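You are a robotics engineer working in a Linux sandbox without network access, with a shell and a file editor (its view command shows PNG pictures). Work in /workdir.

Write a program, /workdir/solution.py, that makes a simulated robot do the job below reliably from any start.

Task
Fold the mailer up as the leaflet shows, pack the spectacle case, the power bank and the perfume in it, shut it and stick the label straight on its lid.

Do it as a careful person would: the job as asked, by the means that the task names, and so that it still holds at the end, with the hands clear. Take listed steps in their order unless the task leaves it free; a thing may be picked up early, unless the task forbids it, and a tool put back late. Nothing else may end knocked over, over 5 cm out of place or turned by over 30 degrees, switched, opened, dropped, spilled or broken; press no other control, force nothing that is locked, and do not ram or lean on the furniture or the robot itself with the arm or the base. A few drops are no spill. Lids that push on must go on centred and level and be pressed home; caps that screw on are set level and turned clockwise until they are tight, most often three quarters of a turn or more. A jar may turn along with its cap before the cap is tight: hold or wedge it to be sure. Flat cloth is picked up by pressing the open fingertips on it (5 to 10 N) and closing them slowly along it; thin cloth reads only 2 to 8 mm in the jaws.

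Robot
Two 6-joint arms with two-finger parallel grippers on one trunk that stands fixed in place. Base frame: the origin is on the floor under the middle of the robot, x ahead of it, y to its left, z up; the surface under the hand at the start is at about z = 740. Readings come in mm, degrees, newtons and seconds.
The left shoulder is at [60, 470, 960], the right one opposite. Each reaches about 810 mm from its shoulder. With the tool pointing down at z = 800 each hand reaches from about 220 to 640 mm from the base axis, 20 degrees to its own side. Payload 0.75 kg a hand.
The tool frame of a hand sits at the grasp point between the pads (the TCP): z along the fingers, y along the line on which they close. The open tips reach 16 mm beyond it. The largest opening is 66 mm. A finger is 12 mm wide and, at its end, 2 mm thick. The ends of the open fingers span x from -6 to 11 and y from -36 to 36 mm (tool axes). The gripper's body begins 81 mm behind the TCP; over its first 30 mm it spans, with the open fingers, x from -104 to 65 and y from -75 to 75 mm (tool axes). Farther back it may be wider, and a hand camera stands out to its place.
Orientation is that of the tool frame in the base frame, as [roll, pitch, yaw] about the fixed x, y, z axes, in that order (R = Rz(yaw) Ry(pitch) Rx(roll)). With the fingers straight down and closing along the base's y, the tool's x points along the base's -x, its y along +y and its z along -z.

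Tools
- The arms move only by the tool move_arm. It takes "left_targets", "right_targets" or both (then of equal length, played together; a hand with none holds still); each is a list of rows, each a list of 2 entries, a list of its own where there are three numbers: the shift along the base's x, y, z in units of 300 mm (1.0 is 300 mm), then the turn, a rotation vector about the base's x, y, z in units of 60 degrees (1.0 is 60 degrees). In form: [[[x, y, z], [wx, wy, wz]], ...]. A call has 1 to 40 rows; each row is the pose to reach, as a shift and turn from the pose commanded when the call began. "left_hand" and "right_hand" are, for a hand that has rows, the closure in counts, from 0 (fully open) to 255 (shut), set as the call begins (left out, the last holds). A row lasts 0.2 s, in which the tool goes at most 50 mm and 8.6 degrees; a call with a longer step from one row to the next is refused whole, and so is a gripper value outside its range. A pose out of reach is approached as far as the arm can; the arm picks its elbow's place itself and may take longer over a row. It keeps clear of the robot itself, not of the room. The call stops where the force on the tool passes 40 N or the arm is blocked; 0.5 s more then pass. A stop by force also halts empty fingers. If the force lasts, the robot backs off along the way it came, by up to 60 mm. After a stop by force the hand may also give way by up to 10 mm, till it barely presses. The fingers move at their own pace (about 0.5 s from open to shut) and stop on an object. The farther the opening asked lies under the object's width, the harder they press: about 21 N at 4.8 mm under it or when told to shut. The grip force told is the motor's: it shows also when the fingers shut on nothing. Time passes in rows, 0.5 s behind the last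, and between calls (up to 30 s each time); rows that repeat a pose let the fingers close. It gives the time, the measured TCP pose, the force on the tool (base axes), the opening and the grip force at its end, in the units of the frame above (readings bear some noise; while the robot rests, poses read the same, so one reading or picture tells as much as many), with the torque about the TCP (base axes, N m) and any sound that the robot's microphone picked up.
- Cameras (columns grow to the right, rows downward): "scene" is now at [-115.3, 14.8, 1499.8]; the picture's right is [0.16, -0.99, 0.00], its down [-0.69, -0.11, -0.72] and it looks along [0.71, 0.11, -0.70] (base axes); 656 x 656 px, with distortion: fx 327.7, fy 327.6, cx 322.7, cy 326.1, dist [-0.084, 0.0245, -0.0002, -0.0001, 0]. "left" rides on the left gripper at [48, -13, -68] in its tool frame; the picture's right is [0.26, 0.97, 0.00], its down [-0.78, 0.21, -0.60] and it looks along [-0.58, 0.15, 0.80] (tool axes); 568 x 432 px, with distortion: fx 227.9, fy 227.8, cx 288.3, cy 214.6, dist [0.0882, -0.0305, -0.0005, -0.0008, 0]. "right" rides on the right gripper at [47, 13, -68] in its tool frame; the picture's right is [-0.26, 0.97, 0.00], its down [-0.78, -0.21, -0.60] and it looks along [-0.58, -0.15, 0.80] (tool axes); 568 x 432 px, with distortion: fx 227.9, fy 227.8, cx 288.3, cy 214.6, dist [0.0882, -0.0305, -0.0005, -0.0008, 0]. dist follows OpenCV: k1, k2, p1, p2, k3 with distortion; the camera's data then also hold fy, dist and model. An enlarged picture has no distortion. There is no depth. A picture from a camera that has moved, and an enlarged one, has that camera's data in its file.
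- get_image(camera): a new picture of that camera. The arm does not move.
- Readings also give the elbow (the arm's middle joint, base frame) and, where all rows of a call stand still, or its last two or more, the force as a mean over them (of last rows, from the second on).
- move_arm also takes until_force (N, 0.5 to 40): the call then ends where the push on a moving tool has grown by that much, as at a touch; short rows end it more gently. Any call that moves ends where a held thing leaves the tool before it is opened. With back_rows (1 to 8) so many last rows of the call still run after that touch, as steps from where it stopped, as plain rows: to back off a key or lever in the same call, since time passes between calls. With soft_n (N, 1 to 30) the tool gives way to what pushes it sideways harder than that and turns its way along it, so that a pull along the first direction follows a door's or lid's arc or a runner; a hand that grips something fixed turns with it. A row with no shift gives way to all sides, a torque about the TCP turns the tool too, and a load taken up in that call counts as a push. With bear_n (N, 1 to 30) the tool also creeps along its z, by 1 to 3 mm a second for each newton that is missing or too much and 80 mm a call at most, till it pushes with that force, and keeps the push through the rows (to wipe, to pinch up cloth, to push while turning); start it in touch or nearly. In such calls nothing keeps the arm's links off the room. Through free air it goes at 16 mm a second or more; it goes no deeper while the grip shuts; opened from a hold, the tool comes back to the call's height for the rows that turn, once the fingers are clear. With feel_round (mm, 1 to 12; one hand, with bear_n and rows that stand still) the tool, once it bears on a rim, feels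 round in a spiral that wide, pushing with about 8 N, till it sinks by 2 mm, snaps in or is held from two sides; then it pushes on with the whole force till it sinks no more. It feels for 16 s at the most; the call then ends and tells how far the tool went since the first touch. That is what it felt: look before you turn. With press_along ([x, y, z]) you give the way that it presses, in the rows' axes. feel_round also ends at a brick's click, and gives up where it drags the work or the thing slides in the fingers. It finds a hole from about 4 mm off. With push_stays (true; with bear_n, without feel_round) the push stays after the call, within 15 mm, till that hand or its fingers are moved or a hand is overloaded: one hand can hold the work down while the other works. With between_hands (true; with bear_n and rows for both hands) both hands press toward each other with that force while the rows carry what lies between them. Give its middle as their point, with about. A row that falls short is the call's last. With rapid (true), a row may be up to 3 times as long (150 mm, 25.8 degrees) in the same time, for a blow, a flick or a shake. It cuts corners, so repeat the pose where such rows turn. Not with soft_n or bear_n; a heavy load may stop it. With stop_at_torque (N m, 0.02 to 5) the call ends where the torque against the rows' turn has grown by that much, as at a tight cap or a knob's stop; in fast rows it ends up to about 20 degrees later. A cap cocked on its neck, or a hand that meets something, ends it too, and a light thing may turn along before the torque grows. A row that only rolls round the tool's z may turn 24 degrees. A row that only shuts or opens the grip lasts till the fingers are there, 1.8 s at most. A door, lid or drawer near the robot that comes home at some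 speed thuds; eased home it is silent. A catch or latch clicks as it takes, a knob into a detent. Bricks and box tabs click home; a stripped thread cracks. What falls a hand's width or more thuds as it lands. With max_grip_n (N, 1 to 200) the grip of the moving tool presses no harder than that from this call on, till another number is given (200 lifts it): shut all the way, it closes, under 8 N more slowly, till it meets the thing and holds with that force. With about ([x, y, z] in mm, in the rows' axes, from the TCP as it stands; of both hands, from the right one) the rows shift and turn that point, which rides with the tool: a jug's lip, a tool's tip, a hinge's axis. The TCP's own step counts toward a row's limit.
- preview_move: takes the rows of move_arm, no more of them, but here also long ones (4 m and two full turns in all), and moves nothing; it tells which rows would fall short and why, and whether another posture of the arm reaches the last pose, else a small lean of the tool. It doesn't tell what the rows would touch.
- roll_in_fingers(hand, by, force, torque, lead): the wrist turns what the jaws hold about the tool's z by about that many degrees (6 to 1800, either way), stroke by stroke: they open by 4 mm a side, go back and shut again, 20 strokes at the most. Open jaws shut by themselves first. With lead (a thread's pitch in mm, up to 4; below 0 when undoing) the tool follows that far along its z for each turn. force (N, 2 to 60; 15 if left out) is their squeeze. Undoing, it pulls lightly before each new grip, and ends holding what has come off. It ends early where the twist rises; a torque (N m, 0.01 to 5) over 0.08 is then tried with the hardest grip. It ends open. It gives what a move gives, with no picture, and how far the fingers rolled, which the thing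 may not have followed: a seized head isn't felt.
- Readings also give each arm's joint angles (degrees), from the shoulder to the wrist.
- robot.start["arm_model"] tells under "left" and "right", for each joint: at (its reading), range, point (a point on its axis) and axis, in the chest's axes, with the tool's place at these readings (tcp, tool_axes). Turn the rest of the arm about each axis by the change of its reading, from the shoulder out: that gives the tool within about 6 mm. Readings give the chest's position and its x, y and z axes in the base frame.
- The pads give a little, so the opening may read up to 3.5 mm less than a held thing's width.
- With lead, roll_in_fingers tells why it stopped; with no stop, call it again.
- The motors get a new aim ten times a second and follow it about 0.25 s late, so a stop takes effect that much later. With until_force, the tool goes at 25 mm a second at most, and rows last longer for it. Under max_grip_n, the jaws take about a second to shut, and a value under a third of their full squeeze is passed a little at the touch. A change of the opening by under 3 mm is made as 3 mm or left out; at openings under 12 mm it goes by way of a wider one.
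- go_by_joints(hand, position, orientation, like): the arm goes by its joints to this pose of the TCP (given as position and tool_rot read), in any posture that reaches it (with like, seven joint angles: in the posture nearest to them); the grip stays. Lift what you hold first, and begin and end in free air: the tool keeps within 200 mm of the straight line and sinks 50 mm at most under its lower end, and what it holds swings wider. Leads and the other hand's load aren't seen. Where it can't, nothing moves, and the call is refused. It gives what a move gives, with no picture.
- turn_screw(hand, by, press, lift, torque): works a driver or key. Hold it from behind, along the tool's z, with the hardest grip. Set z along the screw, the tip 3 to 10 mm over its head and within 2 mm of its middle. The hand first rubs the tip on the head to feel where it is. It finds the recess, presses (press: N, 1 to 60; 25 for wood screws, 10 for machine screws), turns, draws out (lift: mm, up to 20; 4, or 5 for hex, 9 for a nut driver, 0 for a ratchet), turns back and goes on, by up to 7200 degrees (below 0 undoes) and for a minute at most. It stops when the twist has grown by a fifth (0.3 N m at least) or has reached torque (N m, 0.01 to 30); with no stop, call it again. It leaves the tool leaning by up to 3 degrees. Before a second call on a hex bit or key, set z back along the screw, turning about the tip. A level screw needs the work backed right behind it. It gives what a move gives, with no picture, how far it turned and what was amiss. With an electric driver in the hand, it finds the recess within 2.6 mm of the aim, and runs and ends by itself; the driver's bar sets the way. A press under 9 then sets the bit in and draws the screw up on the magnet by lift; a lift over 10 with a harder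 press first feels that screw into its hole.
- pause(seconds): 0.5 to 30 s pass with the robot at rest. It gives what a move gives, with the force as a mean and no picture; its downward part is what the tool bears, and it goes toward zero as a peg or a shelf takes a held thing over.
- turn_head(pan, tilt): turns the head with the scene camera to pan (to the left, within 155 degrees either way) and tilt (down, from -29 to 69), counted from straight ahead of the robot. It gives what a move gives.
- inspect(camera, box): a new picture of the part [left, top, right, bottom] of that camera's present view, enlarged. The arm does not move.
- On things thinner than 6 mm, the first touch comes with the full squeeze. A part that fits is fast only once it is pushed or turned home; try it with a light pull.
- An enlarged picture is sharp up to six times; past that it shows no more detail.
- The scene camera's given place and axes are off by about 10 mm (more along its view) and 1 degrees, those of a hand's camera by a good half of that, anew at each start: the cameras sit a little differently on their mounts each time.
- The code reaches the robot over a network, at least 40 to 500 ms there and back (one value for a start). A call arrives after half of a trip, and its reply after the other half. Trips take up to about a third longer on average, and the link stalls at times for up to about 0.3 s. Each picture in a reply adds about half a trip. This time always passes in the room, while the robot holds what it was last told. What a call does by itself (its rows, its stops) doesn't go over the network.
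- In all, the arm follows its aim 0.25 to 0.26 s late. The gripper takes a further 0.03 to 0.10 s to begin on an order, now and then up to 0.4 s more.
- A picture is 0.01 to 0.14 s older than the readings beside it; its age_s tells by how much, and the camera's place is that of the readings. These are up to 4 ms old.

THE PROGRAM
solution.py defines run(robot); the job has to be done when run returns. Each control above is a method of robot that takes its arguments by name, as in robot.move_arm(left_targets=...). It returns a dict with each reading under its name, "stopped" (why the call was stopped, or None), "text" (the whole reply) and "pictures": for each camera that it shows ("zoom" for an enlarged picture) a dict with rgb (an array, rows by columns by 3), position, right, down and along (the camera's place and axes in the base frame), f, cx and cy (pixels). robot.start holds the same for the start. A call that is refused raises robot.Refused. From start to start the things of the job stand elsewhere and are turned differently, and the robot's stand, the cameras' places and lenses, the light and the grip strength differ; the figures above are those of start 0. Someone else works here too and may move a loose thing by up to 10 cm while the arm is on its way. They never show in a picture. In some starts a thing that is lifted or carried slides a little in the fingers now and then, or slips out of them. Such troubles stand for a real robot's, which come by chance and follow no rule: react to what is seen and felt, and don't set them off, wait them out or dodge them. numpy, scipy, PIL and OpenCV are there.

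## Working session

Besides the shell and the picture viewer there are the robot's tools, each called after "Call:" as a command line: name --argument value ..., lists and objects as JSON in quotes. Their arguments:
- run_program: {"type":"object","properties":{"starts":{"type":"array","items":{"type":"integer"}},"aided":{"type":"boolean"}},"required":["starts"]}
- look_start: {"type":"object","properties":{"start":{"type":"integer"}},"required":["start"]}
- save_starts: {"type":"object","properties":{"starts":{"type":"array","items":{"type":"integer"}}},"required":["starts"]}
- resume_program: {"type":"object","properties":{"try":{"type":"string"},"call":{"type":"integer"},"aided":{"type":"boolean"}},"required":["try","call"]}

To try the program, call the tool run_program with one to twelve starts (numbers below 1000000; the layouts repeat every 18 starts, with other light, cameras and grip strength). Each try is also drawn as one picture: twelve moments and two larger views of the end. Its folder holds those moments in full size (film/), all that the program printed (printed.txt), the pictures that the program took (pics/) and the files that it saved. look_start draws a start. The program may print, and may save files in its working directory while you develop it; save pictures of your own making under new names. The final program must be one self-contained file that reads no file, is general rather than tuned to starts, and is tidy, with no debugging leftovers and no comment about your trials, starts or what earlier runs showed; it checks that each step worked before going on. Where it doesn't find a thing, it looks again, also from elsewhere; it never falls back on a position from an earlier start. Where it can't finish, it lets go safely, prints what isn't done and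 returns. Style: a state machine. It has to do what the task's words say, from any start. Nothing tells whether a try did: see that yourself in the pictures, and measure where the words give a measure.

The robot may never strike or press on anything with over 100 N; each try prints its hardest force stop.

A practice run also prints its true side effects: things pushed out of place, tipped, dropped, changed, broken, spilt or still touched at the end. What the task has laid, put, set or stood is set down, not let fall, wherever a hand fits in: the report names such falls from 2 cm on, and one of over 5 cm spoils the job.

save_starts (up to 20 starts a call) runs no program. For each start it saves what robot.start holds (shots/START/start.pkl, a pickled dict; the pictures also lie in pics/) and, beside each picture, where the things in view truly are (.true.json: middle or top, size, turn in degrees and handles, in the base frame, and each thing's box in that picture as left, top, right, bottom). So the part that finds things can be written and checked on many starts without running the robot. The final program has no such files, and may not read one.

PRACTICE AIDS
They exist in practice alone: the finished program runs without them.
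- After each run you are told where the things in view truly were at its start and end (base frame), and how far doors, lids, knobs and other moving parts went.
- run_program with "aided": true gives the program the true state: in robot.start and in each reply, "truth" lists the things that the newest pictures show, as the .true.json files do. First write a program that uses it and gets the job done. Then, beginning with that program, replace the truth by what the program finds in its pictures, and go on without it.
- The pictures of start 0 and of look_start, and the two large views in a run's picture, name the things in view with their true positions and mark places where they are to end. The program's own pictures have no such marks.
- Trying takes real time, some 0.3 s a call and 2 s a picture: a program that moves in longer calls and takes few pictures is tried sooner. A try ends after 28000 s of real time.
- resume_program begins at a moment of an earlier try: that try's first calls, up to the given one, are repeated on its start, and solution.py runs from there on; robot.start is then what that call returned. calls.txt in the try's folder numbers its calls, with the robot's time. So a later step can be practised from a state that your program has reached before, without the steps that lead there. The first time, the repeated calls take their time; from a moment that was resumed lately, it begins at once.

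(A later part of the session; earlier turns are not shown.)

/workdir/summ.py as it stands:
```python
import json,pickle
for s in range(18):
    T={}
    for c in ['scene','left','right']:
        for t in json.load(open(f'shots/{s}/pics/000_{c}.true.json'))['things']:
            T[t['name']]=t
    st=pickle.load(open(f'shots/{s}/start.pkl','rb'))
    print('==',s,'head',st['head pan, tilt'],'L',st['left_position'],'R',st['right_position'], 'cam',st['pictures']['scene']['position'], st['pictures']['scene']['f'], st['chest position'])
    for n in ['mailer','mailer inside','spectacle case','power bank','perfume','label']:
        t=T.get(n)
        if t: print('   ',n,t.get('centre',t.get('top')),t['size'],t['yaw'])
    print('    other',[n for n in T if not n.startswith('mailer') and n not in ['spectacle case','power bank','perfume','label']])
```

```bash
cd /workdir && ls dev runs && cat dev/core.py
```

```text
dev:
cal.pkl
core.py
dbg.py
e1.py
e2.py
e3.py
e4.py
e5.py
e6.py
lib0.py
mk.sh
o.sh
t1.py
t10.py
t2.py
t3.py
t4.py
t5.py
t6.py
t7.py
t8.py
t9.py
v.py
vis0.py

runs:
002_start1
003_start0
004_start14
005_start0
006_start8
007_start8
008_start8
009_start14
009_start8
010_start8
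011_start11
011_start8
012_start8
"""Folds the mailer, packs it, shuts it and labels it."""
import cv2
import numpy as np
from scipy.ndimage import map_coordinates
from scipy.optimize import least_squares
from scipy.spatial.transform import Rotation

HANDS = ("left", "right")
SIDE = {"left": 1, "right": -1}
OTHER = {"left": "right", "right": "left"}
TABLE = 740.0
UP = np.array([0.0, 0.0, 1.0])
DOWN = np.diag([-1.0, 1.0, -1.0])
OPEN, SHUT = 0, 255


class Trouble(Exception):
    """A step did not work."""


# ---------------------------------------------------------------- geometry

def vec(*values):
    return np.array(values, float)


def unit(v):
    v = np.asarray(v, float)
    return v / np.linalg.norm(v)


def rot(v):
    """Rotation matrix of a rotation vector in degrees."""
    return cv2.Rodrigues(np.radians(np.asarray(v, float)))[0]


def rotvec(R):
    return np.degrees(Rotation.from_matrix(R).as_rotvec())


def Rx(a):
    c, s = np.cos(np.radians(a)), np.sin(np.radians(a))
    return np.array([[1, 0, 0], [0, c, -s], [0, s, c]])


def Ry(a):
    c, s = np.cos(np.radians(a)), np.sin(np.radians(a))
    return np.array([[c, 0, s], [0, 1, 0], [-s, 0, c]])


def Rz(a):
    c, s = np.cos(np.radians(a)), np.sin(np.radians(a))
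    return np.array([[c, -s, 0], [s, c, 0], [0, 0, 1]])


def wrap(a, period=360.0):
    return (a + period / 2) % period - period / 2


def leaning(heading, lean, roll=0.0):
    """Tool axes with the fingers leaning from straight down toward a heading; at roll 0 the jaws are level."""
    return Rz(heading) @ Ry(-lean) @ DOWN @ Rz(roll)


def axes(along, closing):
    """Tool axes from the way that the fingers point and the way of the tool's y."""
    z = unit(along)
    y = unit(closing - z * (closing @ z))
    return np.column_stack([np.cross(y, z), y, z])


# ---------------------------------------------------------------- arms

UPPER_ARM, FOREARM, HAND_LENGTH = vec(59.55, 0, 300), 300.0, 199.75
JOINT_RANGE = np.array([[-175, 175], [-104, 70], [2, 178], [-175, 175], [-105, 126], [-175, 175]], float)
JOINT_LAG = vec(0.1, 0.7, 0.4, 0.2, 0.2, 0.22)       # degrees by which a moving joint trails its command
JOINT_GIVE = vec(0.8, 0.215, 0.27, 0.5, 0.27, 1.0)   # degrees by which it gives for each N m
TIP = vec(0, 0, 16)


def shoulder(hand):
    return vec(60, 470 * SIDE[hand], 960)


def links(hand, q):
    """Elbow, wrist, TCP and tool axes of the ideal arm."""
    s = -SIDE[hand]
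    upper = Rz(s * q[0]) @ Ry(q[1])
    fore = upper @ Ry(q[2])
    tool = fore @ Rz(s * q[3]) @ Ry(q[4]) @ Rz(s * q[5])
    elbow = shoulder(hand) + upper @ UPPER_ARM
    wrist = elbow + fore[:, 2] * FOREARM
    return elbow, wrist, wrist + tool[:, 2] * HAND_LENGTH, tool


def solve_joints(hand, p, R, like=None):
    """Joint angles of the ideal arm for a TCP pose, or None where it is too far."""
    s = -SIDE[hand]
    w = p - R[:, 2] * HAND_LENGTH - shoulder(hand)
    out, far, upper = np.hypot(w[0], w[1]), np.linalg.norm(w), np.linalg.norm(UPPER_ARM)
    if not 60 < far < upper + FOREARM:
        return None
    lift = np.arctan2(out, w[2]) - np.arccos((upper ** 2 + far ** 2 - FOREARM ** 2) / (2 * upper * far))
    fore = np.degrees(np.arctan2(out - upper * np.sin(lift), w[2] - upper * np.cos(lift)))
    turn = np.degrees(np.arctan2(w[1], w[0]))
    pitch = np.degrees(lift - np.arctan2(UPPER_ARM[0], UPPER_ARM[2]))
    M = (Rz(turn) @ Ry(fore)).T @ R
    a, b, c = np.degrees([np.arctan2(M[1, 2], M[0, 2]), np.arccos(np.clip(M[2, 2], -1, 1)),
                          np.arctan2(M[2, 1], -M[2, 0])])
    both = [wrap(vec(s * turn, pitch, fore - pitch, s * (a + flip), b * (1 - flip / 90), s * (c + flip)))
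            for flip in (0, 180)]
    return both[0] if like is None else min(both, key=lambda q: np.abs(q - like).sum())


def joint_loads(hand, q, push):
    """Torques (N m) about the joints from the arm's weight, and those that make the fingertips exert a force."""
    elbow, wrist, p, R = links(hand, q)
    s, root = -SIDE[hand], shoulder(hand)
    base = Rz(s * q[0])
    axis = np.array([s * UP, base[:, 1], base[:, 1], s * unit(wrist - elbow),
                     (base @ Ry(q[1] + q[2]) @ Rz(s * q[3]))[:, 1], s * R[:, 2]])
    origin = np.array([root, root, elbow, wrist, wrist, wrist])
    masses = ((0.8, root + 0.7 * (elbow - root), 2), (0.75, elbow + 0.55 * (wrist - elbow), 3),
              (0.75, wrist + R @ vec(-8, 0, 95), 6))
    weight = sum(-9.81e-3 * kg * np.cross(axis, at - origin)[:, 2] * (np.arange(6) < joints) for kg, at, joints in masses)
    return weight, np.cross(axis, p + R @ TIP - origin) @ push / 1000


class Arm:
    """One arm's readings, its commanded pose and the errors that lie between its readings and the truth."""

    def __init__(self, hand):
        self.hand = hand
        self.errors = np.zeros(17)      # joint zeros (6), shoulder shift (3) and tilt (2), camera shift (3) and turn (3)
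        self.way = np.zeros(6)          # the way that each joint went last, -1 to 1
        self.sag = vec(0, 0.17, 0.17, 0.7, 0.6, 0)      # degrees by which a joint sinks for each N m of weight
        self.trim = np.zeros(3)
        self.push = np.zeros(3)         # the force that the fingertips are told to exert
        self.closure = OPEN
        self.read = self.q = self.force = self.gap = self.commanded = self.aim = self.aim_q = None

    def take(self, reply):
        R = Rotation.from_euler("xyz", reply[self.hand + "_tool_rot"], degrees=True).as_matrix()
        self.read = np.array(reply[self.hand + "_position"], float), R
        told = np.delete(np.array(reply[self.hand + "_joint angles"], float), 2)
        exact = solve_joints(self.hand, *self.read, like=told)
        self.q = exact if exact is not None and np.abs(exact - told).max() < 0.4 else told
        self.force = np.array(reply[self.hand + "_force"], float)
        self.gap = reply[self.hand + "_finger_gap"]

    def pose(self, q=None, errors=None):
        """The true TCP pose at these readings."""
        e = self.errors if errors is None else errors
        p, R = links(self.hand, (self.q if q is None else q) + e[:6])[2:]
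        tilt, root = rot([e[9], e[10], 0]), shoulder(self.hand)
        return root + e[6:9] + tilt @ (p - root), tilt @ R

    def point(self, offset=TIP):
        p, R = self.pose()
        return p + R @ offset

    def readings_for(self, p, R, like=None):
        """The joint readings at which the TCP truly has this pose, or None."""
        e, root = self.errors, shoulder(self.hand)
        tilt = rot([e[9], e[10], 0])
        q = solve_joints(self.hand, root + tilt.T @ (p - e[6:9] - root), tilt.T @ R, like)
        return None if q is None else q - e[:6]

    def command_for(self, q, way, push):
        """The pose to command so that the joints come to these readings."""
        weight, load = joint_loads(self.hand, q, push)
        return links(self.hand, q + way * JOINT_LAG - weight * self.sag + load * JOINT_GIVE)[2:]

    def learn_sag(self):
        """After a move through free air, learns from where the shoulder and the elbow came to rest."""
        weight = joint_loads(self.hand, self.q, np.zeros(3))[0]
        for joint in (1, 2):
            if abs(self.way[joint]) == 1 and weight[joint] > 2:
                self.sag[joint] += 0.3 * np.clip((self.q - self.aim_q)[joint] / weight[joint], -0.2, 0.2)

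    def room(self, p, R):
        """How many degrees the joints keep from their ends and from a straight wrist or elbow."""
        q = self.readings_for(p, R)
        if q is None:
            return -99.0
        return min((q - JOINT_RANGE[:, 0]).min(), (JOINT_RANGE[:, 1] - q).min(), q[4] - 8, q[2] - 18)


def pose_at(point, R, offset=TIP):
    """The TCP pose that puts a point of the tool at a place."""
    return np.asarray(point, float) - R @ offset, R


class Rig:
    """The robot, moved in true poses."""

    def __init__(self, robot):
        self.robot = robot
        self.arms = {hand: Arm(hand) for hand in HANDS}
        self.reply = self.take(robot.start)

    def take(self, reply):
        for arm in self.arms.values():
            arm.take(reply)
        self.reply = reply
        return reply

    def jump(self, hand, pose):
        """Goes to a pose through free air by the joints, after which the commanded pose is known."""
        arm = self.arms[hand]
        q = arm.readings_for(*pose)
        p, R = arm.command_for(q, np.zeros(6), np.zeros(3))
        angles = Rotation.from_matrix(R).as_euler("xyz", degrees=True)
        self.take(self.robot.go_by_joints(hand=hand, position=p.tolist(), orientation=angles.tolist(),
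                                          like=np.insert(q, 2, 0).tolist()))
        arm.commanded, arm.aim, arm.aim_q = (p, R), pose, q
        arm.trim, arm.push, arm.way = np.zeros(3), np.zeros(3), np.zeros(6)

    def rows_for(self, paths, pushes, step, turn, pivot):
        """Cuts the paths into rows of equal number: for each hand the aim, its readings, way and push, and the command."""
        rows = {hand: [] for hand in paths}
        state = {hand: (arm.aim, arm.aim_q, arm.way, arm.push) for hand, arm in self.arms.items()}
        for k in range(max(len(path) for path in paths.values())):
            goals = {hand: path[min(k, len(path) - 1)] for hand, path in paths.items()}
            count = 1
            for hand, (p, R) in goals.items():
                (p0, R0), _, _, push = state[hand]
                count = max(count, np.linalg.norm(p - p0) / step, np.linalg.norm(rotvec(R @ R0.T)) / turn,
                            np.linalg.norm(pushes[hand] - push) / 3)
            count = int(np.ceil(count))
            for hand, (p, R) in goals.items():
                arm, ((p0, R0), q, way, push0) = self.arms[hand], state[hand]
                w = rotvec(R @ R0.T)
                for t in np.arange(1, count + 1) / count:
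                    Rt, push = rot(w * t) @ R0, push0 + (pushes[hand] - push0) * t
                    aim = pose_at((p0 + R0 @ pivot) * (1 - t) + (p + R @ pivot) * t, Rt, pivot)
                    q_next = arm.readings_for(aim[0] + arm.trim, Rt, q)
                    if q_next is None or np.abs(q_next - q).max() > 60 or \
                            (q_next < JOINT_RANGE[:, 0] + 2).any() or (q_next > JOINT_RANGE[:, 1] - 2).any():
                        raise Trouble(f"the {hand} hand does not reach")
                    way, q = np.clip(way + (q_next - q) / 0.25, -1, 1), q_next
                    rows[hand].append((aim, q, way, push, arm.command_for(q, way, push)))
                state[hand] = aim, q, way, push
        return rows

    def move(self, paths, step=30.0, turn=6.0, rest=0, grip=None, push=None, pivot=TIP, **options):
        """Moves hands along lists of true poses. Gives why it was stopped, or None."""
        pushes = {hand: (push or {}).get(hand, np.zeros(3)) for hand in paths}
        rows = self.rows_for(paths, pushes, step, turn, pivot)
        for hand in rows:
            rows[hand] += rows[hand][-1:] * rest
        for hand, closure in (grip or {}).items():
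            self.arms[hand].closure = int(closure)
        while any(rows.values()):
            count = min(len(next(iter(rows.values()))), 40 if turn <= 4 else 24)
            call = dict(options)
            for hand in rows:
                p0, R0 = self.arms[hand].commanded
                call[hand + "_targets"] = [[((p - p0) / 300).tolist(), (rotvec(R @ R0.T) / 60).tolist()]
                                           for *_, (p, R) in rows[hand][:count]]
                call[hand + "_hand"] = self.arms[hand].closure
            stopped = self.take(self.robot.move_arm(**call))["stopped"]
            for hand in rows:
                arm, done = self.arms[hand], rows[hand][:count]
                if stopped:
                    self.halted(arm, done, "row's line" in stopped)
                else:
                    arm.aim, arm.aim_q, arm.way, arm.push, arm.commanded = done[-1]
                rows[hand] = rows[hand][count:]
            if stopped:
                return stopped
        return None

    @staticmethod
    def halted(arm, rows, on_line):
        """Takes over the commanded pose that a stopped call has left, and aims at where the tool is."""
        commanded = arm.read
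        if on_line:
            line = [arm.commanded] + [row[-1] for row in rows]
            spots = [(a[0] + (b[0] - a[0]) * t, b[1]) for a, b in zip(line, line[1:]) for t in np.linspace(0, 1, 11)]
            commanded = min(spots, key=lambda spot: np.linalg.norm(spot[0] - arm.read[0]))
        arm.commanded, arm.aim, arm.aim_q = commanded, arm.pose(), arm.q
        arm.way, arm.trim, arm.push = np.zeros(6), np.zeros(3), np.zeros(3)

    def by_joints(self, hand, pose):
        """Poses on the way to a pose on which all joints turn evenly."""
        arm = self.arms[hand]
        q = arm.readings_for(*pose)
        if q is None:
            raise Trouble(f"the {hand} hand does not reach")
        count = int(np.abs(q - arm.aim_q).max() / 12) + 1
        return [arm.pose(arm.aim_q + (q - arm.aim_q) * t) for t in np.arange(1, count + 1) / count]

    def go(self, hand, *poses, **options):
        for name in ("grip", "push"):
            if name in options:
                options[name] = {hand: options[name]}
        return self.move({hand: list(poses)}, **options)

    def shift(self, hand, by, **options):
        p, R = self.arms[hand].aim
        return self.go(hand, (p + by, R), **options)

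    def grip(self, hand, closure, rest=3, **options):
        return self.go(hand, self.arms[hand].aim, grip=closure, rest=rest, **options)

    def miss(self, hand, offset=TIP):
        """By how much a point of the tool falls short of its aim."""
        arm = self.arms[hand]
        return arm.aim[0] + arm.aim[1] @ offset - arm.point(offset)

    def settle(self, hand, offset=TIP, within=0.8, tries=3):
        """Trims the command in free air till the point is at its aim."""
        arm = self.arms[hand]
        for _ in range(tries):
            miss = self.miss(hand, offset)
            if np.linalg.norm(miss) < within:
                break
            arm.trim = np.clip(arm.trim + 0.6 * miss, -6, 6)
            self.go(hand, arm.aim, rest=1)

    def touch(self, hand, by, force=4.0):
        """Goes on slowly till the tool meets something. Gives whether it did."""
        return self.shift(hand, by, step=3, until_force=force) is not None
```

```bash
cd /workdir && cat dev/dbg.py dev/e5.py dev/vis0.py dev/mk.sh dev/o.sh dev/v.py && python3 summ.py | head -60
```

```text
# ---- development only
import pickle
np.set_printoptions(precision=1,suppress=True,linewidth=200)
_out=open('out.txt','w'); LOG=[]; TRUTH={}
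def say(*a): print(*a,file=_out,flush=True)
def note(r,t=None):
    for x in (r.get('truth') or []): TRUTH[x['name']]=dict(x,t=t)
def project0(p,X):
    X=np.asarray(X,float)-p['position']; z=X@p['along']; x=X@p['right']/z; y=X@p['down']/z
    d=p.get('dist')
    if d is not None:
        r2=x*x+y*y; k=1+d[0]*r2+d[1]*r2*r2
        x,y=x*k,y*k
    return np.stack([p['cx']+p['f']*x,p['cy']+p.get('fy',p['f'])*y],-1)
def snap(rig,cam,name=None,at=None,half=120):
    box=None
    if at is not None:
        p=rig.scene0; u=project0(p,at); h=half*p['f']/((np.asarray(at)-p['position'])@p['along'])
        box=[int(max(0,u[0]-h)),int(max(0,u[1]-h)),int(min(656,u[0]+h)),int(min(656,u[1]+h))]
    r=rig.robot.get_image(camera=cam) if box is None else rig.robot.inspect(camera=cam,box=box)
    note(r,rig.reply['t']); p=r['pictures'][cam if box is None else 'zoom']
    if cam=='scene' and box is None: rig.scene0=p
    LOG.append(dict(name=name,cam=cam,pic=p,truth=dict(TRUTH),q={h:a.q for h,a in rig.arms.items()},read={h:a.read for h,a in rig.arms.items()},gap={h:a.gap for h,a in rig.arms.items()},errors={h:a.errors.copy() for h,a in rig.arms.items()}))
    return p
def save(): pickle.dump(LOG,open('log.pkl','wb'))
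def angles(rig,only=None):
    ab=lambda n:''.join(w[0] for w in n.split()[1:])+('' if n!='mailer lid' else 'id')
    return ' '.join(f"{ab(n)}={t['now']:.0f}{'' if t['t']==rig.reply['t'] else '?'}" for n,t in sorted(TRUTH.items()) if 'now' in t and (ab(n) in only.split() if only else abs(t['now'])>0.6))
def true_mailer():
    m=TRUTH['mailer']; return vec(m['centre'][0],m['centre'][1],740.),m['yaw']+90
def guarded(f):
    def run(robot):
        note(robot.start,robot.start.get('t'))
        try: f(robot)
        except Exception:
            import traceback; say(traceback.format_exc()); print('EXC',traceback.format_exc()[-300:])
        save()
    return run
@guarded
def run(robot):
    rig=Rig(robot); c,a=true_mailer()
    M=lambda X,Y,Z: c+Rz(a)@vec(X,Y,Z); D=lambda X,Y,Z: Rz(a)@vec(X,Y,Z)
    rig.take(robot.turn_head(pan=5,tilt=56)); snap(rig,'scene')
    RL=leaning(a-90,35,-90); RR=leaning(a+90,40,90); off=vec(0,34,16)
    L=rig.arms['left']
    for h in HANDS: rig.jump(h,rig.arms[h].pose())
    for Z in (150,120,90,50,25):
        rig.move({'left':[pose_at(M(0,240,Z),RL,off)],'right':[pose_at(M(0,-30,Z),RR)]},grip={'right':255}); 
        for h in HANDS: rig.arms[h].learn_sag()
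        say(rig.miss('left'),rig.miss('right'))
    rig.settle('left',off); say(rig.miss('left',off))
    def st(tag):
        snap(rig,'scene',tag,M(0,150,40),150); say(rig.reply['t'],tag,Rz(-a)@(L.point(off)-c),Rz(-a)@rig.miss('left',off),Rz(-a)@L.force,angles(rig,'low lwt liw'),TRUTH['mailer']['centre'][:2])
    rig.touch('right',-40*UP); rig.shift('right',0*UP,push=-12*UP); say(rig.arms['right'].force,rig.miss('right'))
    rig.touch('left',-40*UP); st('touch'); z0=L.point(off)[2]-740
    def go(Y,Z,F=0,step=3):
        rig.go('left',pose_at(M(0,Y,Z+z0),RL,off),step=step,push=D(0,-F,0)); st((Y,Z))
    go(240,0);go(234,0,2);go(228,0,3);go(224,0,5);go(224,2,5);go(224,5,5);go(223,10,5);go(221,20,5);go(240,20)
    go(235,0.5);go(220,0.5,2);go(218,10,2);go(205,30,step=6);go(185,50,step=6);go(165,70,step=6);go(150,90,step=6);go(230,90,step=20);go(260,20,step=20)
    if TRUTH['mailer left inner wall']['now']<3: return
    RL=leaning(a-90,38,-90);off[1]=0
    rig.go('left',pose_at(M(0,240,10),RL),grip=255)
    for Y,Z in [(150,10),(125,25),(200,25),(105,45),(200,45),(80,45),(200,45),(100,45),(60,35),(100,60),(200,60)]: go(Y,Z,0,8)
    for i in range(2):
        rig.take(robot.pause(seconds=15)); st('wait')
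from scipy.optimize import least_squares
from scipy.ndimage import map_coordinates
HALF=[(-121.5,12),(-121.5,94),(-119.6,96),(-118,124),(-104,148),(-66.5,148),(-62.3,144),None,(-60.3,150),(-60.3,160),None,(-56,162),(-53,226),(-44,226),None,(-18,226),(18,226),None,(44,226),(53,226),(56,162),None,
 (62.3,144),(66.5,148),(104,148),(118,124),(119.6,98),None,(128,99),(130.5,104),(137,112.7),(147,122.4),(161,132),(174.5,140),(211.5,140),(231,87.5),None,(240,82),(274,82),(281,80.5),(288,76),(293,69),(295,61),(295,0)]
def outline(step=6):
    P=[];N=[]
    segs=[(a,b) for a,b in zip(HALF,HALF[1:]) if a and b]
    for x0 in (-43.5,18.5):
        r=[(x0,88.3),(x0+25,88.3),(x0+25,93),(x0,93)]
        segs+=[(r[0],r[1]),(r[2],r[3])]
    for a,b in segs:
        a=np.array(a,float);b=np.array(b,float);l=np.linalg.norm(b-a);n=max(1,int(l/step));d=(b-a)/l
        for t in (np.arange(n)+.5)/n:
            for s in (1,-1):
                P.append([(a+t*(b-a))[0],s*(a+t*(b-a))[1],2.7]);N.append([-d[1],s*d[0],0])
    return np.array(P),np.array(N)
def chroma(rgb,blur=0.8):
    f=cv2.GaussianBlur(rgb.astype(np.float32),(0,0),blur)
    return (f[...,0]-f[...,2])/(f[...,0]+f[...,2]+40),f.mean(-1)
def find_edges(p,maps,P,N,reach):
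    C,V=maps; u=project(p,P); n=project(p,P+N*0.5)-u
    t=project(p,P+np.cross(N,[0,0,1])*0.5)-u; t/=np.linalg.norm(t,axis=1,keepdims=True)+1e-9
    n=n-t*(n*t).sum(1,keepdims=True); n/=np.linalg.norm(n,axis=1,keepdims=True)+1e-9
    s=np.arange(-reach-6,reach+6.01,0.5); g=u[:,None]+n[:,None]*s[None,:,None]
    c=map_coordinates(C,[g[...,1],g[...,0]],order=1,cval=np.nan); v=map_coordinates(V,[g[...,1],g[...,0]],order=1,cval=np.nan)
    d=c[:,10:-14]-c[:,14:-10]; d=np.where((v[:,24:]>55)&(v[:,:-24]>45),d,0); d=np.nan_to_num(d)
    k=np.argmax(d*(1-0.3*np.abs(s[12:-12])/reach),1); i=np.arange(len(k)); w=d[i,k]
    a=d[i,np.maximum(k-1,0)];b=d[i,np.minimum(k+1,d.shape[1]-1)]; off=s[12:-12][k]+0.25*np.clip((a-b)/(a+b-2*w-1e-9),-1,1)
    z=(P-p['position'])@p['along']; rad=np.linalg.norm(P-p['position'],axis=1)
    ok=(w>0.035)&(z>0.45*rad)
    return ok,u+n*off[:,None],n
def cam_moved(p,x):
    Q=rv(x[3:]); return dict(p,position=p['position']+x[:3],right=Q@p['right'],down=Q@p['down'],along=Q@p['along'])
def fit_cam(p,P,N,x0=np.zeros(6),reaches=(30,20,12,6,3,2),prior=(15,15,15,4,4,4)):
    maps=chroma(p['rgb']); x=x0.copy()
    for reach in reaches:
        ok,e,n=find_edges(cam_moved(p,x),maps,P,N,reach)
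        f=lambda y: np.r_[((project(cam_moved(p,y),P[ok])-e[ok])*n[ok]).sum(1),(y-x0)/prior*0.5]
        r=least_squares(f,x,loss='soft_l1' if reach>10 else 'cauchy',f_scale=max(0.5,reach/6)); x=r.x
    res=r.fun[:-6]; cov=np.linalg.inv(r.jac.T@r.jac)*0.25
    return x,ok,e,np.median(np.abs(res)) if len(res) else 9,np.sqrt(np.diag(cov))
#!/bin/bash
cd /workdir/dev; cat "$@" > ../solution.py
#!/bin/bash
# show out.txt of newest run(s)
n=$(ls /workdir/runs | tail -1 | cut -c1-3); for d in /workdir/runs/${1:-$n}_*; do echo "# $d"; cat $d/out.txt; done
import sys,pickle,glob,numpy as np,cv2
from PIL import Image
sys.path.insert(0,'/workdir/dev')
def load(run):
    d=glob.glob(f'/workdir/runs/{int(run):03d}_*')[0]
    return pickle.load(open(d+'/log.pkl','rb'))
def sheet(ims,cols,w,out,names=None):
    T=[]
    for i,im in enumerate(ims):
        im=cv2.resize(np.ascontiguousarray(im),(w,int(im.shape[0]*w/im.shape[1])),interpolation=cv2.INTER_AREA)
        if names: cv2.putText(im,str(names[i]),(3,14),cv2.FONT_HERSHEY_SIMPLEX,0.5,(255,255,0),1,cv2.LINE_AA)
        T.append(im)
    rows=[]
    for i in range(0,len(T),cols):
        r=T[i:i+cols]; h=max(t.shape[0] for t in r)
        r=[np.pad(t,((0,h-t.shape[0]),(0,0),(0,0))) for t in r]+[np.zeros((h,w,3),np.uint8)]*(cols-len(r))
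        rows.append(np.hstack(r))
    Image.fromarray(np.vstack(rows)).save(out)
if __name__=='__main__':
    L=load(sys.argv[1]); cols=int(sys.argv[2]); w=int(sys.argv[3])
    idx=eval(sys.argv[4]) if len(sys.argv)>4 else range(len(L))
    sheet([L[i]['pic']['rgb'] for i in idx],cols,w,'/workdir/pics/v.png',[f"{i} {L[i]['name']}" for i in idx])
    print(len(L))
== 0 head [9.1, 44.1] L [385.9, 428.9, 1051.7] R [286.0, 33.8, 979.5] cam [-115.3   14.8 1499.8] 327.7 [0.2, -0.1, 960.1]
    mailer [344.0, 144.0, 741.0] [196.0, 118.0, 3.0] -85.0
    mailer inside [348.0, 144.0, 743.0] [152.0, 91.0] -85.0
    spectacle case [397.0, 483.0, 753.0] [135.0, 48.0, 26.0] -3.0
    power bank [583.0, 444.0, 750.0] [85.0, 50.0, 20.0] -13.0
    perfume [444.0, 587.0, 753.0] [75.0, 34.0, 26.0] 47.0
    label [390.0, -274.0, 815.0] [100.0, 66.0, 0.0] -107.0
    other []
== 1 head [3.6, 65.1] L [353.6, 342.3, 1017.3] R [287.6, 10.5, 947.3] cam [-140.2    4.2 1470.2] 293.9 [0.1, 0.0, 960.2]
    mailer [346.0, 21.0, 741.0] [196.0, 118.0, 3.0] -125.0
    mailer inside [349.0, 19.0, 743.0] [152.0, 91.0] -125.0
    spectacle case [302.0, 358.0, 753.0] [135.0, 48.0, 26.0] -120.0
    power bank [488.0, 332.0, 750.0] [85.0, 50.0, 20.0] 152.0
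    perfume [339.0, 470.0, 753.0] [75.0, 34.0, 26.0] -4.0
    label [459.0, -283.0, 815.0] [100.0, 66.0, 0.0] -114.0
    other []
== 2 head [-0.7, 45.7] L [365.7, 408.0, 985.2] R [286.3, -35.4, 1068.9] cam [-1.1580e+02 -1.1000e+00  1.4972e+03] 316.2 [0.1, -0.0, 960.0]
    mailer [344.0, 54.0, 741.0] [196.0, 118.0, 3.0] -122.0
    mailer inside [348.0, 52.0, 743.0] [152.0, 91.0] -122.0
    spectacle case [277.0, 335.0, 753.0] [135.0, 48.0, 26.0] 34.0
    power bank [510.0, 309.0, 750.0] [85.0, 50.0, 20.0] -66.0
    perfume [420.0, 437.0, 753.0] [75.0, 34.0, 26.0] -8.0
    label [381.0, -315.0, 815.0] [100.0, 66.0, 0.0] -85.0
    other []
== 3 head [0.2, 63.5] L [477.4, 352.9, 993.9] R [347.8, -57.1, 1019.1] cam [-1.3770e+02  3.0000e-01  1.4722e+03] 371.0 [0.0, 0.0, 960.1]
    mailer [309.0, -7.0, 741.0] [196.0, 118.0, 3.0] -96.0
    mailer inside [313.0, -7.0, 743.0] [152.0, 91.0] -96.0
    spectacle case [217.0, 361.0, 753.0] [135.0, 48.0, 26.0] -99.0
    power bank [442.0, 404.0, 750.0] [85.0, 50.0, 20.0] -12.0
    perfume [319.0, 371.0, 753.0] [75.0, 34.0, 26.0] -9.0
    label [383.0, -374.0, 815.0] [100.0, 66.0, 0.0] -81.0
    other []
== 4 head [11.9, 55.9] L [328.0, 403.5, 1078.4] R [288.6, -1.3, 1043.0] cam [-129.1   16.5 1482. ] 276.8 [-0.1, 0.1, 960.1]
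    mailer [301.0, 92.0, 741.0] [196.0, 118.0, 3.0] -123.0
    mailer inside [304.0, 90.0, 743.0] [152.0, 91.0] -123.0
    spectacle case [262.0, 385.0, 753.0] [135.0, 48.0, 26.0] -46.0
    power bank [494.0, 305.0, 750.0] [85.0, 50.0, 20.0] 157.0
    perfume [409.0, 396.0, 753.0] [75.0, 34.0, 26.0] 144.0
    label [434.0, -290.0, 815.0] [100.0, 66.0, 0.0] -127.0
    other []
== 5 head [4.7, 52.9] L [399.9, 409.3, 1008.6] R [349.8, -42.6, 985.0] cam [-124.     6.9 1486.2] 340.8 [0.1, 0.0, 959.9]
    mailer [298.0, 5.0, 741.0] [196.0, 118.0, 3.0] -68.0
    mailer inside [302.0, 6.0, 743.0] [152.0, 91.0] -68.0
    spectacle case [339.0, 521.0, 753.0] [135.0, 48.0, 26.0] 92.0
    power bank [429.0, 335.0, 750.0] [85.0, 50.0, 20.0] 102.0
    perfume [271.0, 335.0, 753.0] [75.0, 34.0, 26.0] -89.0
    label [349.0, -355.0, 815.0] [100.0, 66.0, 0.0] -51.0
    other []
== 6 head [6.7, 46.4] L [331.8, 410.6, 984.6] R [288.3, -13.2, 1046.2] cam [-117.    10.7 1496.2] 340.2 [-0.1, 0.0, 960.0]
    mailer [369.0, 126.0, 741.0] [196.0, 118.0, 3.0] -71.0
    mailer inside [373.0, 128.0, 743.0] [152.0, 91.0] -71.0
    spectacle case [462.0, 477.0, 753.0] [135.0, 48.0, 26.0] -73.0
    power bank [581.0, 508.0, 750.0] [85.0, 50.0, 20.0] 36.0
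    perfume [414.0, 356.0, 753.0] [75.0, 34.0, 26.0] 7.0
    label [566.0, -286.0, 815.0] [100.0, 66.0, 0.0] -59.0
    other []
== 7 head [-1.0, 55.3] L [305.0, 327.7, 1062.5] R [287.2, -30.5, 1074.4] cam [-1.2670e+02 -1.3000e+00  1.4828e+03] 353.8 [0.1, -0.1, 959.9]
    mailer [281.0, 89.0, 741.0] [196.0, 118.0, 3.0] -102.0
    mailer inside [285.0, 88.0, 743.0] [152.0, 91.0] -102.0
    spectacle case [409.0, 370.0, 753.0] [135.0, 48.0, 26.0] 28.0Exception ignored on flushing sys.stdout:
BrokenPipeError: [Errno 32] Broken pipe
```

View /workdir/start0/pics/000_scene.png

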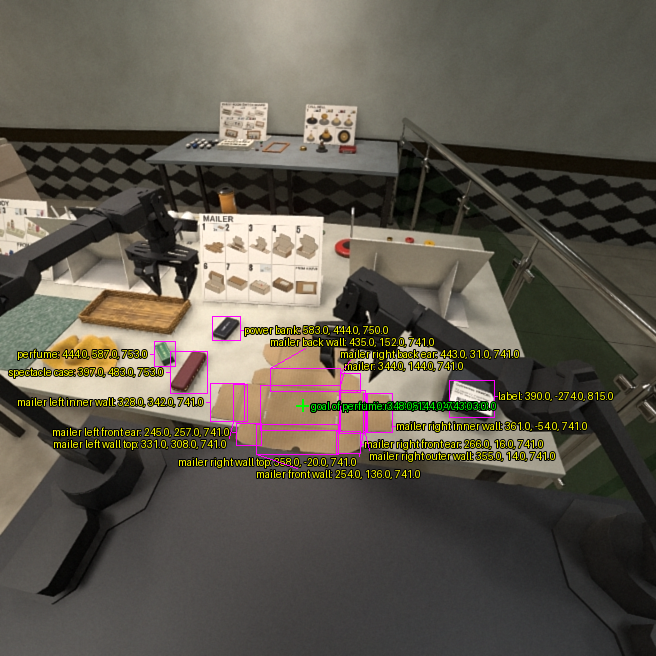

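```bash
cd /workdir && cat dev/e6.py dev/t10.py; ls pics start0 start0/pics; python3 summ.py | grep -E "mailer \[|label" | paste - - | cut -c1-170; cat dev/lib0.py | head -60
```

```text
@guarded
def run(robot):
    rig=Rig(robot); c,a=true_mailer(); REC=[]
    M=lambda X,Y,Z: c+Rz(a)@vec(X,Y,Z)
    rng=np.random.default_rng(2)
    def rec(h,kind):
        A=rig.arms[h]; REC.append(dict(h=h,kind=kind,cmd=A.commanded,q=A.q,way=A.way,F=A.force,M=vec(*rig.reply[h+'_moment']),read=A.read))
    park={h:(vec(300,400*SIDE[h],1030),DOWN) for h in HANDS}
    for h in HANDS: rig.jump(h,park[h]); rec(h,'jump')
    for h in HANDS:
        s=SIDE[h]; n=0
        while n<24:
            R=leaning(-s*90+rng.uniform(-50,70)*s,rng.uniform(0,48),-s*rng.uniform(20,160)); P=pose_at(M(rng.uniform(-70,170),s*rng.uniform(-30,260),rng.uniform(60,200)),R)
            if rig.arms[h].room(*P)<15 or abs(rig.arms[h].readings_for(*P)[3])>110: continue
            rig.go(h,P,rest=1,grip=255); rec(h,'free'); n+=1
        rig.go(h,park[h])
    for h in HANDS:
        s=SIDE[h]
        for k,(X,Y,az,tl) in enumerate([(0,30,-90,35),(30,150,-90,30),(170,50,-60,35),(-40,80,-90,15)]):
            R=leaning(a+s*az,tl,-s*90)
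            rig.go(h,pose_at(M(X,s*Y,70),R),pose_at(M(X,s*Y,25),R)); rig.touch(h,-50*UP); rec(h,f't{k}')
            A=rig.arms[h]; p0,R0=A.aim; u=unit(R[:,2]*[1,1,0]); w=np.cross(UP,u)
            for du,dw,dz in [(0,0,-8),(-6,0,-16),(4,0,-12),(-10,0,-16),(-3,6,-16),(-3,-6,-16),(0,0,-6)]:
                rig.go(h,(p0+du*u+dw*w+dz*UP,R0),rest=2); rec(h,f'c{k}')
            rig.go(h,pose_at(M(X,s*Y,70),R),rest=1); rec(h,f'f{k}')
        rig.go(h,park[h])
    pickle.dump(REC,open('rec.pkl','wb'))
import pickle,glob,sys
exec(open('core.py').read())
np.set_printoptions(precision=1,suppress=True,linewidth=200)
REC=pickle.load(open('../runs/011_start11/rec.pkl','rb'))
for r in [r for r in REC if r['h']=='right'][:16]:
    qc=solve_joints('right',*r['cmd'],like=r['q'])
    print(r['kind'],r['cmd'][0],r['cmd'][0]-r['read'][0],qc,qc-r['q'])
pics:
all0.png
all1.png
all2.png
leaf.png
oth.png
v.png
v2.png

start0:
pics

start0/pics:
000_left.json
000_left.png
000_right.json
000_right.png
000_scene.json
000_scene.png
    mailer [344.0, 144.0, 741.0] [196.0, 118.0, 3.0] -85.0	    label [390.0, -274.0, 815.0] [100.0, 66.0, 0.0] -107.0
    mailer [346.0, 21.0, 741.0] [196.0, 118.0, 3.0] -125.0	    label [459.0, -283.0, 815.0] [100.0, 66.0, 0.0] -114.0
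    mailer [344.0, 54.0, 741.0] [196.0, 118.0, 3.0] -122.0	    label [381.0, -315.0, 815.0] [100.0, 66.0, 0.0] -85.0
    mailer [309.0, -7.0, 741.0] [196.0, 118.0, 3.0] -96.0	    label [383.0, -374.0, 815.0] [100.0, 66.0, 0.0] -81.0
    mailer [301.0, 92.0, 741.0] [196.0, 118.0, 3.0] -123.0	    label [434.0, -290.0, 815.0] [100.0, 66.0, 0.0] -127.0
    mailer [298.0, 5.0, 741.0] [196.0, 118.0, 3.0] -68.0	    label [349.0, -355.0, 815.0] [100.0, 66.0, 0.0] -51.0
    mailer [369.0, 126.0, 741.0] [196.0, 118.0, 3.0] -71.0	    label [566.0, -286.0, 815.0] [100.0, 66.0, 0.0] -59.0
    mailer [281.0, 89.0, 741.0] [196.0, 118.0, 3.0] -102.0	    label [240.0, -293.0, 815.0] [100.0, 66.0, 0.0] -127.0
    mailer [331.0, 29.0, 741.0] [196.0, 118.0, 3.0] -85.0	    label [397.0, -391.0, 815.0] [100.0, 66.0, 0.0] -86.0
    mailer [306.0, 65.0, 741.0] [196.0, 118.0, 3.0] -69.0	    label [423.0, -341.0, 815.0] [100.0, 66.0, 0.0] -122.0
    mailer [291.0, 51.0, 741.0] [196.0, 118.0, 3.0] -63.0	    label [314.0, -356.0, 815.0] [100.0, 66.0, 0.0] -76.0
    mailer [349.0, 44.0, 741.0] [196.0, 118.0, 3.0] -104.0	    label [390.0, -415.0, 815.0] [100.0, 66.0, 0.0] -93.0
    mailer [276.0, -5.0, 741.0] [196.0, 118.0, 3.0] -111.0	    label [338.0, -317.0, 815.0] [100.0, 66.0, 0.0] -95.0
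    mailer [326.0, -34.0, 741.0] [196.0, 118.0, 3.0] -72.0	    label [500.0, -374.0, 815.0] [100.0, 66.0, 0.0] -80.0
    mailer [314.0, 44.0, 741.0] [196.0, 118.0, 3.0] -90.0	    label [266.0, -387.0, 815.0] [100.0, 66.0, 0.0] -79.0
    mailer [329.0, -27.0, 741.0] [196.0, 118.0, 3.0] -114.0	    label [422.0, -345.0, 815.0] [100.0, 66.0, 0.0] -92.0
    mailer [349.0, 13.0, 741.0] [196.0, 118.0, 3.0] -66.0	    label [488.0, -305.0, 815.0] [100.0, 66.0, 0.0] -113.0
    mailer [318.0, -25.0, 741.0] [196.0, 118.0, 3.0] -108.0	    label [471.0, -312.0, 815.0] [100.0, 66.0, 0.0] -54.0
import numpy as np, cv2, json, pickle, time
from scipy.spatial.transform import Rotation as Rot
np.set_printoptions(precision=1,suppress=True,linewidth=200)
HANDS=('left','right')
def rv(v): return Rot.from_rotvec(np.radians(np.asarray(v,float))).as_matrix()
def logR(R): return np.degrees(Rot.from_matrix(R).as_rotvec())
def rpy(a): return Rot.from_euler('xyz',a,degrees=True).as_matrix()
def Rz(a): return rv([0,0,a])
DOWN=np.diag([-1.,1,-1])
def unit(v):
    v=np.asarray(v,float); return v/np.linalg.norm(v)
def frame(z,y):
    z=unit(z); y=np.asarray(y,float); y=unit(y-z*(y@z)); return np.column_stack([np.cross(y,z),y,z])
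class Bot:
    def __init__(s,robot):
        s.r=robot; s.last=robot.start; s.truth={}; s.log=[]; s.calls=[]
        s.note(robot.start)
        s.cmd={h:s.pose(h) for h in HANDS}
    def note(s,r):
        if 'left_position' in r: s.last=r
        for t in (r.get('truth') or []): s.truth[t['name']]=dict(t,t=s.last['t'])
        return r
    def pose(s,h): return np.array(s.last[h+'_position'],float),rpy(s.last[h+'_tool_rot'])
    def force(s,h): return np.array(s.last[h+'_force'],float)
    def move(s,left=None,right=None,step=45,turn=8,hold=0,grip={},**kw):
        paths={h:p for h,p in (('left',left),('right',right)) if p is not None}
        n=max(len(p) for p in paths.values())
        rows={h:[] for h in paths}; cur={h:s.cmd[h] for h in paths}
        for i in range(n):
            tg={h:p[min(i,len(p)-1)] for h,p in paths.items()}
            k=max(int(np.ceil(max(np.linalg.norm(tg[h][0]-cur[h][0])/step,np.linalg.norm(logR(tg[h][1]@cur[h][1].T))/turn,1e-3))) for h in paths)
            for h in paths:
                w=logR(tg[h][1]@cur[h][1].T)
                for j in range(1,k+1): rows[h].append((cur[h][0]+(tg[h][0]-cur[h][0])*j/k,rv(w*j/k)@cur[h][1]))
                cur[h]=tg[h]
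        for h in paths: rows[h]+=[rows[h][-1]]*hold
        N=len(next(iter(rows.values()))); i=0
        while i<N:
            j=i+1
            while j<min(N,i+40) and all(np.linalg.norm(logR(rows[h][j][1]@s.cmd[h][1].T))<160 for h in paths): j+=1
            a=dict(kw)
            for h in paths:
                p0,R0=s.cmd[h]
                a[h+'_targets']=[[((p-p0)/300).tolist(),(logR(R@R0.T)/60).tolist()] for p,R in rows[h][i:j]]
                if h in grip: a[h+'_hand']=int(grip[h])
            r=s.note(s.r.move_arm(**a))
            for h in paths: s.cmd[h]=rows[h][j-1]
            s.calls.append(dict(cmd=dict(s.cmd),kw=kw,r={k:v for k,v in r.items() if k not in('pictures','truth','text')}))
            if r['stopped']:
                if 'as much as was asked' not in r['stopped']: print('   STOP',r['stopped'][:110])
                for h in paths: s.cmd[h]=s.pose(h)
                break
            i=j
        return r
    def pic(s,cam,box=None,name=None):
        r=s.note(s.r.get_image(camera=cam) if box is None else s.r.inspect(camera=cam,box=[int(b) for b in box]))
        p=r['pictures'][cam if box is None else 'zoom']
        s.log.append(dict(name=name,cam=cam,box=box,pic=p,last={k:v for k,v in s.last.items() if k not in('pictures','truth','text')},truth=dict(s.truth),cmd=dict(s.cmd)))
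        return p
    def save(s): pickle.dump(s.log,open('log.pkl','wb')); pickle.dump(s.calls,open('calls.pkl','wb'))
```

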